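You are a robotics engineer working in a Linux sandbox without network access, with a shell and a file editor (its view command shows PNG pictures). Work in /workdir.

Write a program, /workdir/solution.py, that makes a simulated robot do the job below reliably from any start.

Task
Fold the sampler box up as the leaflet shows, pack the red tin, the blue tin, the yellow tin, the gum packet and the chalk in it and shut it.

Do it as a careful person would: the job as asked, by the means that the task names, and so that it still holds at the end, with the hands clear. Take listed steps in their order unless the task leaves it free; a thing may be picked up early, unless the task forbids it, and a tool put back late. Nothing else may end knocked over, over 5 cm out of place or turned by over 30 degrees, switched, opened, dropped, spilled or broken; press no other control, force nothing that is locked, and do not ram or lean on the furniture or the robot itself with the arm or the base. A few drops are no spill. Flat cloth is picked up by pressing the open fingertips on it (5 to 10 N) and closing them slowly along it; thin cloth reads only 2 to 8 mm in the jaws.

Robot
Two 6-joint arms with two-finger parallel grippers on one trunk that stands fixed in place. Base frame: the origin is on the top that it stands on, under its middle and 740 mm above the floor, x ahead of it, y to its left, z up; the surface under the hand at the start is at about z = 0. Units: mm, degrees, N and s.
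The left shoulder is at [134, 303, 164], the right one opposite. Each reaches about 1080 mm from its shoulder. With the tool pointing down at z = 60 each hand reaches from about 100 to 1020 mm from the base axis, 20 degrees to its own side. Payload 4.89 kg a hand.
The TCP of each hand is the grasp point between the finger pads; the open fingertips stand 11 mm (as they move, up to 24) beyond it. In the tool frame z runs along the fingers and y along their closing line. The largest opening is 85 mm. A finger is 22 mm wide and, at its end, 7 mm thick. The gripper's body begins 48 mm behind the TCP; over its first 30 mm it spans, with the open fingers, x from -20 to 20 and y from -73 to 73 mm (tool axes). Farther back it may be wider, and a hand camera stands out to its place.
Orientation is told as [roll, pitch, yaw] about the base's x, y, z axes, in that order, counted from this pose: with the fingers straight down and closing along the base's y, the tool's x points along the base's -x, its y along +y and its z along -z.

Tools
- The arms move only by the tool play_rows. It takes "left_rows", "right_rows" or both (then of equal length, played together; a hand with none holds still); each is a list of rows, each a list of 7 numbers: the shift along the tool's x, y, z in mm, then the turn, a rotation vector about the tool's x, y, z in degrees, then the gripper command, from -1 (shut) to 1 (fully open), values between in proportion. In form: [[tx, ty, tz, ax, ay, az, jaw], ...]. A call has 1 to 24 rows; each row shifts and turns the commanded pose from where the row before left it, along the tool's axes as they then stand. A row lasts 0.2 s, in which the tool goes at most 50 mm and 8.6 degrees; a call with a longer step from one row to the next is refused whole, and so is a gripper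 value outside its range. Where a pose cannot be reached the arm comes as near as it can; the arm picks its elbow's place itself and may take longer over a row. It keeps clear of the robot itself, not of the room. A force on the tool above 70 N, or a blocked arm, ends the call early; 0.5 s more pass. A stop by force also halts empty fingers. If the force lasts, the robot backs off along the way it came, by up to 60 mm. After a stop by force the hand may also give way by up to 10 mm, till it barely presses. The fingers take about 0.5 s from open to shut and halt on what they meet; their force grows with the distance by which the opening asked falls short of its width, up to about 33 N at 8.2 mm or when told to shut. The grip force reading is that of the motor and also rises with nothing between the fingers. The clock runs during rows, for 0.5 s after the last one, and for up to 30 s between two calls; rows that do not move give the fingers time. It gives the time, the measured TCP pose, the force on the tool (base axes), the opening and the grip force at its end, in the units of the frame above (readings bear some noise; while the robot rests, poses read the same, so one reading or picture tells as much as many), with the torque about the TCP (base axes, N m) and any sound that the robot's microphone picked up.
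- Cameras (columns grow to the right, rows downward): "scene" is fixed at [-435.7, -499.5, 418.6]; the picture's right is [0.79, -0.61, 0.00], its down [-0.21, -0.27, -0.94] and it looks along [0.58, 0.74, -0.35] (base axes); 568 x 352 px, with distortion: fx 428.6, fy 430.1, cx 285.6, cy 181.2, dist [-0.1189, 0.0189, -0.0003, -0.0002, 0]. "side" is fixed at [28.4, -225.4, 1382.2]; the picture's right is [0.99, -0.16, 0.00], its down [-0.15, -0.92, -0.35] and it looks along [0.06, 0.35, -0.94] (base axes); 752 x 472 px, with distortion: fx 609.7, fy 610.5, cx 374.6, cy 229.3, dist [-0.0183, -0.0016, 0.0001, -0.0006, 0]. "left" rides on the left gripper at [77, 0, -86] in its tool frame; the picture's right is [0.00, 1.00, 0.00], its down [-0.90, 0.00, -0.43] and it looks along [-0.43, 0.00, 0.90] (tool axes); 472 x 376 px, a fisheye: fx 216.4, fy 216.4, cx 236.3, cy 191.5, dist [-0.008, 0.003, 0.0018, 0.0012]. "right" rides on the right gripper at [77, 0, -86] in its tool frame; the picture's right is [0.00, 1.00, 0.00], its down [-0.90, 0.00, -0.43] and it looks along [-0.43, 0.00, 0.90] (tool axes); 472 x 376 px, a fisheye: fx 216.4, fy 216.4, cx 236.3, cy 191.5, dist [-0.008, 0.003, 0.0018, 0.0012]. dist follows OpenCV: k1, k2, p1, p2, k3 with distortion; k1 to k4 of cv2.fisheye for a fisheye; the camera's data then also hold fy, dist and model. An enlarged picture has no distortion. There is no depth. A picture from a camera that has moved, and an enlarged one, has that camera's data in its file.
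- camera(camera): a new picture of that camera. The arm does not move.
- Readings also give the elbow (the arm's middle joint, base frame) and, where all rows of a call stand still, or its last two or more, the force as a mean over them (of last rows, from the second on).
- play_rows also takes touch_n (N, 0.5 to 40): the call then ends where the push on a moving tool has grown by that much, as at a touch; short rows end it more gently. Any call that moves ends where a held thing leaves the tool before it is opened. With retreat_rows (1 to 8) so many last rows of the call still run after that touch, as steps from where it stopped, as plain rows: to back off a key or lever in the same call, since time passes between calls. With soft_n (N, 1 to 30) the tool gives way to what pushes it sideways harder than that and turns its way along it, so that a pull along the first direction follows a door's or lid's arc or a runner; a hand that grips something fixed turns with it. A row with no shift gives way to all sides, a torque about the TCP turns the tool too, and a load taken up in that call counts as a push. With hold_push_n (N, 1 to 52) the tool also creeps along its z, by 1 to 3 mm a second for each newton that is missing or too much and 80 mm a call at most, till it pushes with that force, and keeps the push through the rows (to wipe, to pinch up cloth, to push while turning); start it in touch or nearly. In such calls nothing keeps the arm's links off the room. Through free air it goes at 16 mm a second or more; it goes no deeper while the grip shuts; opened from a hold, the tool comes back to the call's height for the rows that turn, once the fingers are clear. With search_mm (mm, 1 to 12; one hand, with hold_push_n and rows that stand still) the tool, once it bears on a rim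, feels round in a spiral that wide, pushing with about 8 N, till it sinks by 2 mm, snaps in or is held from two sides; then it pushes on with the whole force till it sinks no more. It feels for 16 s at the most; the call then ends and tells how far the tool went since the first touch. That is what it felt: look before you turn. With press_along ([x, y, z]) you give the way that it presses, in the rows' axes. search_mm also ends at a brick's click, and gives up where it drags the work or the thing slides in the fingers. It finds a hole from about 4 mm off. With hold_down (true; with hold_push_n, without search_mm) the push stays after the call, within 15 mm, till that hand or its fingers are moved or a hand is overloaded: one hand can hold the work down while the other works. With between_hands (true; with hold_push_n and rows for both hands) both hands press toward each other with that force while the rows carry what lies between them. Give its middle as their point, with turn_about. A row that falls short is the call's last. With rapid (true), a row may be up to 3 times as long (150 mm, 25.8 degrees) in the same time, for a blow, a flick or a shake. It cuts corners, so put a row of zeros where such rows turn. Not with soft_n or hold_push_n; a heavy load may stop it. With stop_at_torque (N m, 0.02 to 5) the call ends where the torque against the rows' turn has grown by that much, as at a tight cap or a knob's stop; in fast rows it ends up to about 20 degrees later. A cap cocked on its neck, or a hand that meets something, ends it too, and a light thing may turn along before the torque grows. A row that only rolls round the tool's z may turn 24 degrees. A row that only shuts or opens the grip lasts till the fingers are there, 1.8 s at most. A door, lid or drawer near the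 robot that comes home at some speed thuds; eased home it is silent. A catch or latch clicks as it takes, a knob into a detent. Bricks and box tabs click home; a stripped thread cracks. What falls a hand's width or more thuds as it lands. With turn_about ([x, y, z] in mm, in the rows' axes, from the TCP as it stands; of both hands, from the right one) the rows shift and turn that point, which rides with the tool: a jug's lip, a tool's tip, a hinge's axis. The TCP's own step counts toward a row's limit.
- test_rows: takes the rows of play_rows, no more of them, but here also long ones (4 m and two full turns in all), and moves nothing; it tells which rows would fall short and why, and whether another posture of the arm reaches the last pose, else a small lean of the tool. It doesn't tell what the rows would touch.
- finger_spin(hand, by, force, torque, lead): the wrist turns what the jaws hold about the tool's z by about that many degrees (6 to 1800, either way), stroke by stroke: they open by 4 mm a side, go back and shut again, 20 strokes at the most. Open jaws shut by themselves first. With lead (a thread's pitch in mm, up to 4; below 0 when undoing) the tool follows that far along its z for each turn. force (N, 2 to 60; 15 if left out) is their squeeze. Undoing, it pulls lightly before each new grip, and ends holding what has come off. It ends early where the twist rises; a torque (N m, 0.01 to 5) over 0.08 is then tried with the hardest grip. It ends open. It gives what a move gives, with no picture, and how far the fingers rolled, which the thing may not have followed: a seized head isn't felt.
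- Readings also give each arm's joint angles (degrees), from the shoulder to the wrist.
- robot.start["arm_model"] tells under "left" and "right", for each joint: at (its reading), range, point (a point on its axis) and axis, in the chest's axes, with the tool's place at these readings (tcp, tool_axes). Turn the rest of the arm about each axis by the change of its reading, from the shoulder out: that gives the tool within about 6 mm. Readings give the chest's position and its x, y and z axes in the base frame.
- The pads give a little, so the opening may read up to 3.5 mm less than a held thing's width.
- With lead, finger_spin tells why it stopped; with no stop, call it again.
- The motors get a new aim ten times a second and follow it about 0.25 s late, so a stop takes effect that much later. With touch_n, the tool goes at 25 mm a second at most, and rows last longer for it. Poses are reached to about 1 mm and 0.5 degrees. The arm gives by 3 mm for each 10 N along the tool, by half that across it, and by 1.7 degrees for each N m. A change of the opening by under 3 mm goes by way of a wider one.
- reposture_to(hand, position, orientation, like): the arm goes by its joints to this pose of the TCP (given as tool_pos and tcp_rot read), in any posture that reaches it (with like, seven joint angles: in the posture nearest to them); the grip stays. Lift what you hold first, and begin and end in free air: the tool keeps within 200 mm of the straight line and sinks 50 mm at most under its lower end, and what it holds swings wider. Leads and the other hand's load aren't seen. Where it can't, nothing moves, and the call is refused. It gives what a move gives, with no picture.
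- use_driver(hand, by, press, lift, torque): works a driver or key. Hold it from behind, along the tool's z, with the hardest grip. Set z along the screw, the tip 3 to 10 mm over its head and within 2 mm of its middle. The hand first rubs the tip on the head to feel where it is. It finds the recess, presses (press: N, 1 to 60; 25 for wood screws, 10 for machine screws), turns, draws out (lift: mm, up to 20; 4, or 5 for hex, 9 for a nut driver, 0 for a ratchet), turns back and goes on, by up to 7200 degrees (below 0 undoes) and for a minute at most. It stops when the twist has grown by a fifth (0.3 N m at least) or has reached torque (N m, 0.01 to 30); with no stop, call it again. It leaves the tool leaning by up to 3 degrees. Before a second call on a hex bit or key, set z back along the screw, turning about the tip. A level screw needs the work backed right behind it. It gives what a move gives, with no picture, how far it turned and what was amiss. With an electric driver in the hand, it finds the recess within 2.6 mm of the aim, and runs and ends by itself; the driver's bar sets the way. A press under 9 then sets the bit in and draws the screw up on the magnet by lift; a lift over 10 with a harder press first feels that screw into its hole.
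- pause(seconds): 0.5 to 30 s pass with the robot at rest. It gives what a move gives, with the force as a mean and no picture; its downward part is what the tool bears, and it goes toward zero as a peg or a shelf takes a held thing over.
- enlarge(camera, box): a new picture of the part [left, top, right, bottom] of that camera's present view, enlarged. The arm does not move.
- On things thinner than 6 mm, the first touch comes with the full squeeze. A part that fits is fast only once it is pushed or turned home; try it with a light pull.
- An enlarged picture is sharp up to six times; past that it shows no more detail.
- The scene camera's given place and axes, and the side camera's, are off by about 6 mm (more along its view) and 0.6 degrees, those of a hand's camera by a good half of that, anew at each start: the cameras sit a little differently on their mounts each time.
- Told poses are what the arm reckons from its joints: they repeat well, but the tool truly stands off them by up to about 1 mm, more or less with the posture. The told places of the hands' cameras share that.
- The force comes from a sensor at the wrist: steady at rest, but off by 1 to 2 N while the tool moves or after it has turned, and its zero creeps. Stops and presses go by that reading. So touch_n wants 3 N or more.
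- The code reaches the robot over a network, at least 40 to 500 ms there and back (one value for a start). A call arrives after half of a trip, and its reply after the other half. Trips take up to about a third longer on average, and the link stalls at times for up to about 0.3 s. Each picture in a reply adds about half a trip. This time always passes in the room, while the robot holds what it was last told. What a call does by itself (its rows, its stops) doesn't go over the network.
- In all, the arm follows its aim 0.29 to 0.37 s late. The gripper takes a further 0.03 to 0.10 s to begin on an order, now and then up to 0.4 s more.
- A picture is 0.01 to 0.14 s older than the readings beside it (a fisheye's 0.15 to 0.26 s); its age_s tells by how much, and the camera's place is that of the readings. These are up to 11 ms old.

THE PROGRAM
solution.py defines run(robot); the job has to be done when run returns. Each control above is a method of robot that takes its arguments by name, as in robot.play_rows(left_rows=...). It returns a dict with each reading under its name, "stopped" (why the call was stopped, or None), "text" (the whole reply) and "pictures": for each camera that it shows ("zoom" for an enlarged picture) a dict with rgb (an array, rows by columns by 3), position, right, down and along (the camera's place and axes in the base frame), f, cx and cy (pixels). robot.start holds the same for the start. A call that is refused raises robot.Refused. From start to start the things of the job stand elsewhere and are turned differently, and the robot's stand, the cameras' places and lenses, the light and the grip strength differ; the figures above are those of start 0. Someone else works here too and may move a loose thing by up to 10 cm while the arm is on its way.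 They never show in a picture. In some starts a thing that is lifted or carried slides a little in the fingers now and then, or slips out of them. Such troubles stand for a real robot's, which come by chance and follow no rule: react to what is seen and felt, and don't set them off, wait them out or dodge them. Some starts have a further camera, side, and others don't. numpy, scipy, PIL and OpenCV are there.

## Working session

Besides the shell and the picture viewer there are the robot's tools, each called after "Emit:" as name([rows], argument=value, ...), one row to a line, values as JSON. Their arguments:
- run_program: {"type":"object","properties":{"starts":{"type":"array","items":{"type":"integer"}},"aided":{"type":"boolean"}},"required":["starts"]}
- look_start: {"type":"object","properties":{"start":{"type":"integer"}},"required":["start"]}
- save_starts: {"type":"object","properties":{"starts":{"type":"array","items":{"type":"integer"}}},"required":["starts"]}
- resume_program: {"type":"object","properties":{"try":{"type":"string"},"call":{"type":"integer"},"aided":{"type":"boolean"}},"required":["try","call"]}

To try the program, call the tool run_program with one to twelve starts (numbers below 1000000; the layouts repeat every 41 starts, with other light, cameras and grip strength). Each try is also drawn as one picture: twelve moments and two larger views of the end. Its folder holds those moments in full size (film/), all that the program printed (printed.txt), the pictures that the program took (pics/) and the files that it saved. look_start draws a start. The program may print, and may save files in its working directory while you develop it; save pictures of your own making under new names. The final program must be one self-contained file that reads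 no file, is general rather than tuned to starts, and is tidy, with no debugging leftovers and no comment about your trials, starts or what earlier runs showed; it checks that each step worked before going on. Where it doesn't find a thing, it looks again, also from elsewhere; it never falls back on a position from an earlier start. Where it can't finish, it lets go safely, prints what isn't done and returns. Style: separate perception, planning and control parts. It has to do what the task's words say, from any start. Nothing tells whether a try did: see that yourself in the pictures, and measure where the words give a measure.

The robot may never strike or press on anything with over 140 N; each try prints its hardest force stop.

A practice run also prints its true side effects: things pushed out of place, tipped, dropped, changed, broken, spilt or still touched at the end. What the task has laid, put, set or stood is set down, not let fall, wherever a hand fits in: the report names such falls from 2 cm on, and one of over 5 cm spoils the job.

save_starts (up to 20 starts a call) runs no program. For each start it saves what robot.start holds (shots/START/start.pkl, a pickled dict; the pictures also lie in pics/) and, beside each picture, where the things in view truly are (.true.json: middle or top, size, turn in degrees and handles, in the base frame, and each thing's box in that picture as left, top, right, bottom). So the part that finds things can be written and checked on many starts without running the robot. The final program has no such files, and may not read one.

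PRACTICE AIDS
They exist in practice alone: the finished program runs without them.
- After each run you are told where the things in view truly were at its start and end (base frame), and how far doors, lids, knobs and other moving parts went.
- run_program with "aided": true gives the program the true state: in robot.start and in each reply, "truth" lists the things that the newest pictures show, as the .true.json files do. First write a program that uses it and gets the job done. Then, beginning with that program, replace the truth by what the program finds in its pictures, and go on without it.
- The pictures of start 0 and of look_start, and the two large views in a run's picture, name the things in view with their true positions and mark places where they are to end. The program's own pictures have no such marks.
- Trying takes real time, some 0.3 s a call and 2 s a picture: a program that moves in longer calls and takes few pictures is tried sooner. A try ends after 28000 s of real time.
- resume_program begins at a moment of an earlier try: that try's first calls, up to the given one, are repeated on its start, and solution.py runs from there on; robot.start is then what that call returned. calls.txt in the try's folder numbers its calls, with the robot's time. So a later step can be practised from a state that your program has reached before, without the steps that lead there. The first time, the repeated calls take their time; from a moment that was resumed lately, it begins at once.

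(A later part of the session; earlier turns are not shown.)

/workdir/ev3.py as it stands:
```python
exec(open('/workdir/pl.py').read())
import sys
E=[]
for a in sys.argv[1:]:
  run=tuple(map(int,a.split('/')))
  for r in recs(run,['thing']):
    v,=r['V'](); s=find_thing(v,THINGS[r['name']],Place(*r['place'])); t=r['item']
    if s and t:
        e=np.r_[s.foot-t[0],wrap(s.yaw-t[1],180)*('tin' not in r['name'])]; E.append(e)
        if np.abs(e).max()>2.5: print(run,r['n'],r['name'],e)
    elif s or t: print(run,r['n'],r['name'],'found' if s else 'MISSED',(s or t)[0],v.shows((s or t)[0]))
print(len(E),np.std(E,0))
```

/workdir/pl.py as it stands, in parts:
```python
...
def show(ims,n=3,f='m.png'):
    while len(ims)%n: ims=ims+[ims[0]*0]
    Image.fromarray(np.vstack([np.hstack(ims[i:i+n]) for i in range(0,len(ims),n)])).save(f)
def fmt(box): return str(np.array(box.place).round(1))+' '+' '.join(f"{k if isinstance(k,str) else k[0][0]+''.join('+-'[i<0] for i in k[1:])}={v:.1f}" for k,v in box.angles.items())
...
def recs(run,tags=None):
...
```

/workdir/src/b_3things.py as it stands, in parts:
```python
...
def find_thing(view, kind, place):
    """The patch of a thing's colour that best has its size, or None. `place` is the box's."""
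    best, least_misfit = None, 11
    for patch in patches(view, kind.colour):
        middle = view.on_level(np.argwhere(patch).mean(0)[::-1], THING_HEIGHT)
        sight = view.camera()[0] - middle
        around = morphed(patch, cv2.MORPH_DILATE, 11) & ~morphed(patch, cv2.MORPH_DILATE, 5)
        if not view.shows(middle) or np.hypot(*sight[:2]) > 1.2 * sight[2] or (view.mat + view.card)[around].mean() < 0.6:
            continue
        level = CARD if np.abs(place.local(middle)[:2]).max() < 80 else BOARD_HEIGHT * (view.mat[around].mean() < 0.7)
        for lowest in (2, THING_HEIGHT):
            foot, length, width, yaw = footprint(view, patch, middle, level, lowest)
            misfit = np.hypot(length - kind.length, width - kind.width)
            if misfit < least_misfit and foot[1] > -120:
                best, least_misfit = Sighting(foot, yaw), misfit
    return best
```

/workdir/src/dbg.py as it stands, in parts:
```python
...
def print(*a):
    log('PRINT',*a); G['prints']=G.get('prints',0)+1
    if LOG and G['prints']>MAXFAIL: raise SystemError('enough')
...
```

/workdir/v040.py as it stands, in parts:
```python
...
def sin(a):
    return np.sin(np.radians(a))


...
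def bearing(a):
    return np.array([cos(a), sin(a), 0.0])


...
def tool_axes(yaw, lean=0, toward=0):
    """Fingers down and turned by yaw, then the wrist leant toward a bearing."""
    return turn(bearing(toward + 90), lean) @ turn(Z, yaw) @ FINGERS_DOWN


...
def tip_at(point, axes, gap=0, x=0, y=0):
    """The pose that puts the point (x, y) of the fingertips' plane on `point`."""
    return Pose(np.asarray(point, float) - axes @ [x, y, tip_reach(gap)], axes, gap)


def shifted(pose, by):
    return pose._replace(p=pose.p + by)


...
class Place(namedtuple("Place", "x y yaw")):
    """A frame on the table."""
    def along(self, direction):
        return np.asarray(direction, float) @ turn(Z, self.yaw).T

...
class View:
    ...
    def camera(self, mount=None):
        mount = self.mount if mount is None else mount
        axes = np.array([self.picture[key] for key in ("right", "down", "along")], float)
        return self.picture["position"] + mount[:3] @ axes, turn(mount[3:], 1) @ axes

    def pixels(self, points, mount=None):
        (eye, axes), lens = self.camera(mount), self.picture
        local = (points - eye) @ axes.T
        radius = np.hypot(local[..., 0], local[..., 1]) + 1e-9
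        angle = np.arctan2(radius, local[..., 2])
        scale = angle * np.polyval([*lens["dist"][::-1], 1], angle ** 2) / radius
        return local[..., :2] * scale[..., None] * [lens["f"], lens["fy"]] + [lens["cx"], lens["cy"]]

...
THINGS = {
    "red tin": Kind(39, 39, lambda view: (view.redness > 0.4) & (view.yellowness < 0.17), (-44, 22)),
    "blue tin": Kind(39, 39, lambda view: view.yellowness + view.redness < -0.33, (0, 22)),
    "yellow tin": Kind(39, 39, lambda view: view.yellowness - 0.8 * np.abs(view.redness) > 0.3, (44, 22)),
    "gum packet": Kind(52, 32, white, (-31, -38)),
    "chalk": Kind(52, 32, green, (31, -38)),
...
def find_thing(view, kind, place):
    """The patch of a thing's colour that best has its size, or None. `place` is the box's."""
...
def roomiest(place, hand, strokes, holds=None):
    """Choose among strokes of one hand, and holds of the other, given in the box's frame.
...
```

```bash
cd /workdir && export OMP_NUM_THREADS=1 OPENBLAS_NUM_THREADS=1 && cat > t.py <<'E'
exec(open('/workdir/pl.py').read())
for st,k in((8,'chalk'),(1,'blue tin'),(24,'blue tin')):
  last=None
  for r in recs((40,st),['survey']):
    s=find_thing(r['V']()[1],THINGS[k],r['prior'].place)
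    if s and (last is None or np.linalg.norm(s.foot-last)>3): print(st,r['n'],s.foot,fmt(r['true'])[:60]); last=s.foot
place=Place(10,188,-96)
for ur in(0,25,45):
  for ul in(-45,-60):
    P=[[tip_at([ur,78.8,12+11*sin(l)],tool_axes(180,l,0),9)] for l in(0,10,20)]
    K=[(l,t,f) for l in(0,15,22,30) for t in range(0,360,20) for f in(0,90,180,270)]
    H=[[shifted(p,30*Z),p] for l,t,f in K for p in[tip_at([ul,75,53],tool_axes(t+f,l,t))]]
    for pl in(Place(10,188,-96),Place(48,188,-96)):
        r=roomiest(pl,'right',P,H); print(ur,ul,round(r[0]),r[1],K[r[2]],end=' | ')
    print()
E
python3 t.py; grep " S " runs/040_start8/log.txt | head -8 | cut -c1-80
```

```text
8 69 [285.4 274.2   9. ] [ 48.1 191.5  -9.8] 
8 188 [341.9 271.5   9. ] [ 10.  186.6 -96. ] s+=82.1 s-=82.9 e-+=-5.2 e--=-5.2
1 67 [284.9 224.7   9. ] [ 44.3 163.    9.1] 
1 650 [129.7 207.2   3. ] [125.7 203.  -92.7] w+=57.4 e+-=85.0 flap=97.8 s+=89.1 s-=89
1 750 [103.8 224.7   3. ] [107.2 206.2  -8.4] w+=57.4 e+-=85.9 flap=97.8 s+=89.2 back=
24 65 [276.4 208.8   9. ] [ 51.8 209.8 -13.4] 
24 687 [128.7 208.6   3. ] [124.4 207.  -92.8] e+-=83.9 w+=58.1 s+=89.0 e--=82.5 s-=89.
24 796 [104.1 223.7   3. ] [105.4 205.6  -8.1] e+-=85.4 w+=58.0 s+=89.0 e--=85.6 s-=89.
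0 -45 16 2 (30, 80, 270) | 0 -45 19 2 (30, 80, 270) | 
0 -60 14 2 (22, 60, 270) | 0 -60 28 2 (30, 80, 270) | 
25 -45 16 1 (30, 80, 270) | 25 -45 31 2 (30, 80, 270) | 
25 -60 14 1 (22, 60, 270) | 25 -60 31 2 (22, 60, 270) | 
45 -45 16 0 (30, 80, 270) | 45 -45 35 1 (30, 80, 270) | 
45 -60 11 0 (30, 300, 90) | 45 -60 33 1 (22, 60, 270) | 
69 S [ 48.1 191.5  -9.8]  | err [0.1 0.1 0.1]  1s
107 S [ 46.9 191.   -9.9] s+=82 | err [-0.8  0.3  0.1]  3s
127 S [ 12.  178.7  -7.9]  | err [-0.1  0.1  0.1]  1s
168 S [ 13.  179.2  -7.5] s-=83 e-+=-5 e--=-5 | err [-0.2 -0.   0.1] s-:-5 e-+:5
188 S [ 10.  186.6 -96. ]  | err [ 0.6 -0.1 -0.1] e-+:5 e--:5 1s
218 S [ 10.  186.2 -96.1] e++=84 | err [ 0.4 -0.1 -0.1] e-+:5 e--:5 4s
246 S [ 10.  186.1 -96.1] e-+=85 | err [ 0.   0.1 -0.1] e--:5 3s
273 S [ 10.3 186.4 -96. ] e--=84 | err [-0.1  0.1 -0.1]  5s
```

```bash
cd /workdir && export OMP_NUM_THREADS=1 OPENBLAS_NUM_THREADS=1 && grep -h -A8 '"order board"' shots/0/pics/*side.true.json | tr -d ' \n' | cut -c1-300; echo; python3 ev3.py 40/1 40/3 40/8 40/24 | grep -v MISSED | tail -50 | cut -c1-70 | awk 'END{print NR" lines; "$0}'; sed -i 's/for lowest in (2, THING_HEIGHT):/for lowest in range(0, THING_HEIGHT + 1, 3):/' src/b_3things.py; python3 ev3.py 40/1 40/3 40/8 40/24 | grep -v "MISSED.*9.\]"
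```

```text
{"time_s":0.0,"things":[{"name":"samplerbox","centre":[72.0,183.0,2.0],"size":[163.0,163.0,3.0],"yaw":174.0,"tilt":0,"foot_top_z":[0.0,3.0],"box":[330,240,404,311]},{"name":"tin","centre":[316.0,402.0,18.0],"size":[39.0,39.0,18.0],"yaw":-114.0,"tilt":0,"foot_top_z":[9.0,27.0],"box":[440,164,457,181]

30 lines; 87 [0.7 2.5 0.  0.7]
(40, 1) 686 gum packet [-0.8 -2.8  0.   0.3]
(40, 3) 40 blue tin [-1.3  2.9  0.   0. ]
(40, 3) 729 chalk [0.1 2.8 0.  1.2]
(40, 3) 732 chalk [-0.4  1.5  0.   3. ]
(40, 8) 44 blue tin [-0.7 -4.   0.   0. ]
(40, 8) 44 yellow tin [-0.3 -3.8  0.  -0. ]
(40, 8) 549 blue tin [-0.9 -3.9  0.  -0. ]
(40, 8) 553 blue tin [-1.  -3.2  0.  -0. ]
(40, 8) 573 blue tin [-0.5 -6.4  0.  -0. ]
(40, 8) 577 blue tin [-0.5 -4.8  0.  -0. ]
(40, 8) 597 blue tin [-0.8 -5.   0.  -0. ]
(40, 8) 601 blue tin [-0.  -4.8  0.  -0. ]
(40, 8) 624 blue tin [-0.8 -6.3  0.  -0. ]
(40, 8) 628 blue tin [-1.1 -3.   0.  -0. ]
(40, 8) 636 blue tin [-0.8 -5.   0.  -0. ]
(40, 24) 41 blue tin [-0.1 -2.8  0.   0. ]
(40, 24) 41 gum packet [-1.3 -3.8  0.   0. ]
(40, 24) 669 blue tin [-0.6 -3.9  0.   0. ]
(40, 24) 694 yellow tin [ 0.2 -3.2  0.  -0. ]
(40, 24) 702 yellow tin [ 0.2 -2.8  0.  -0. ]
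(40, 24) 727 gum packet [-0.7 -2.8  0.   0. ]
(40, 24) 772 chalk [-0.2 -1.   0.   3. ]
(40, 24) 775 chalk [-0.2 -0.9  0.   3. ]
87 [0.7 1.8 0.  0.9]
```

```bash
cd /workdir && export OMP_NUM_THREADS=1 OPENBLAS_NUM_THREADS=1 && grep -o '"order board", "centre[^}]*size[^]]*]' shots/0/pics/*side.true.json | head -1; cat > t.py <<'E'
exec(open('/workdir/pl.py').read())
ims=[]
for run,n,name in(((40,8),573,'blue tin'),((40,8),577,'blue tin'),((40,24),669,'blue tin'),((40,24),694,'yellow tin'),((40,24),727,'gum packet'),((40,3),729,'chalk'),((40,1),686,'gum packet'),((40,24),702,'yellow tin')):
    r=[r for r in recs(run,['thing']) if r['n']==n and r['name']==name][0]; v,=r['V'](); foot,yaw=r['item']; K=THINGS[name]
    c=v.pixels(foot+9*Z).round().astype(int); k=4; w=36
    im=cv2.resize(np.uint8(np.pad(v.rgb,((w,w),(w,w),(0,0)))[c[1]:c[1]+2*w,c[0]:c[0]+2*w]),None,fx=k,fy=k,interpolation=cv2.INTER_CUBIC)
    m=cv2.resize(np.uint8(np.pad(K.colour(v),w)[c[1]:c[1]+2*w,c[0]:c[0]+2*w]),None,fx=k,fy=k,interpolation=cv2.INTER_NEAREST)
    im[cv2.morphologyEx(m,cv2.MORPH_GRADIENT,np.ones((2,2)))>0]=(0,255,255)
    ring=np.array([19.5*bearing(a) for a in range(0,360,10)]) if 'tin' in name else Place(0,0,yaw).along([[a*26,b*16,0] for a in(-1,0,1) for b in(-1,0,1)])
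    for z,col in((0,(255,0,0)),(18,(255,0,255))):
        for q in v.pixels(ring+foot+z*Z): cv2.circle(im,tuple(int(x) for x in(q-c+w+.5)*k),1,col,-1)
    ims.append(im); print(v.camera()[0]-foot)
show(ims,4)
E
python3 t.py
```

```text
"order board", "centre": [294.0, 254.0, 7.0], "size": [400.0, 80.0, 14.0]
[ -35.  -195.2  229.9]
[  -1.1 -113.   148.4]
[  0.4 -78.9 181.6]
[  1.2 -77.9 181.2]
[ -0.  -78.7 181.5]
[  -1.5 -109.8  270.2]
[  7.3 -82.5 180.3]
[  0.2 -75.6 181.8]
```

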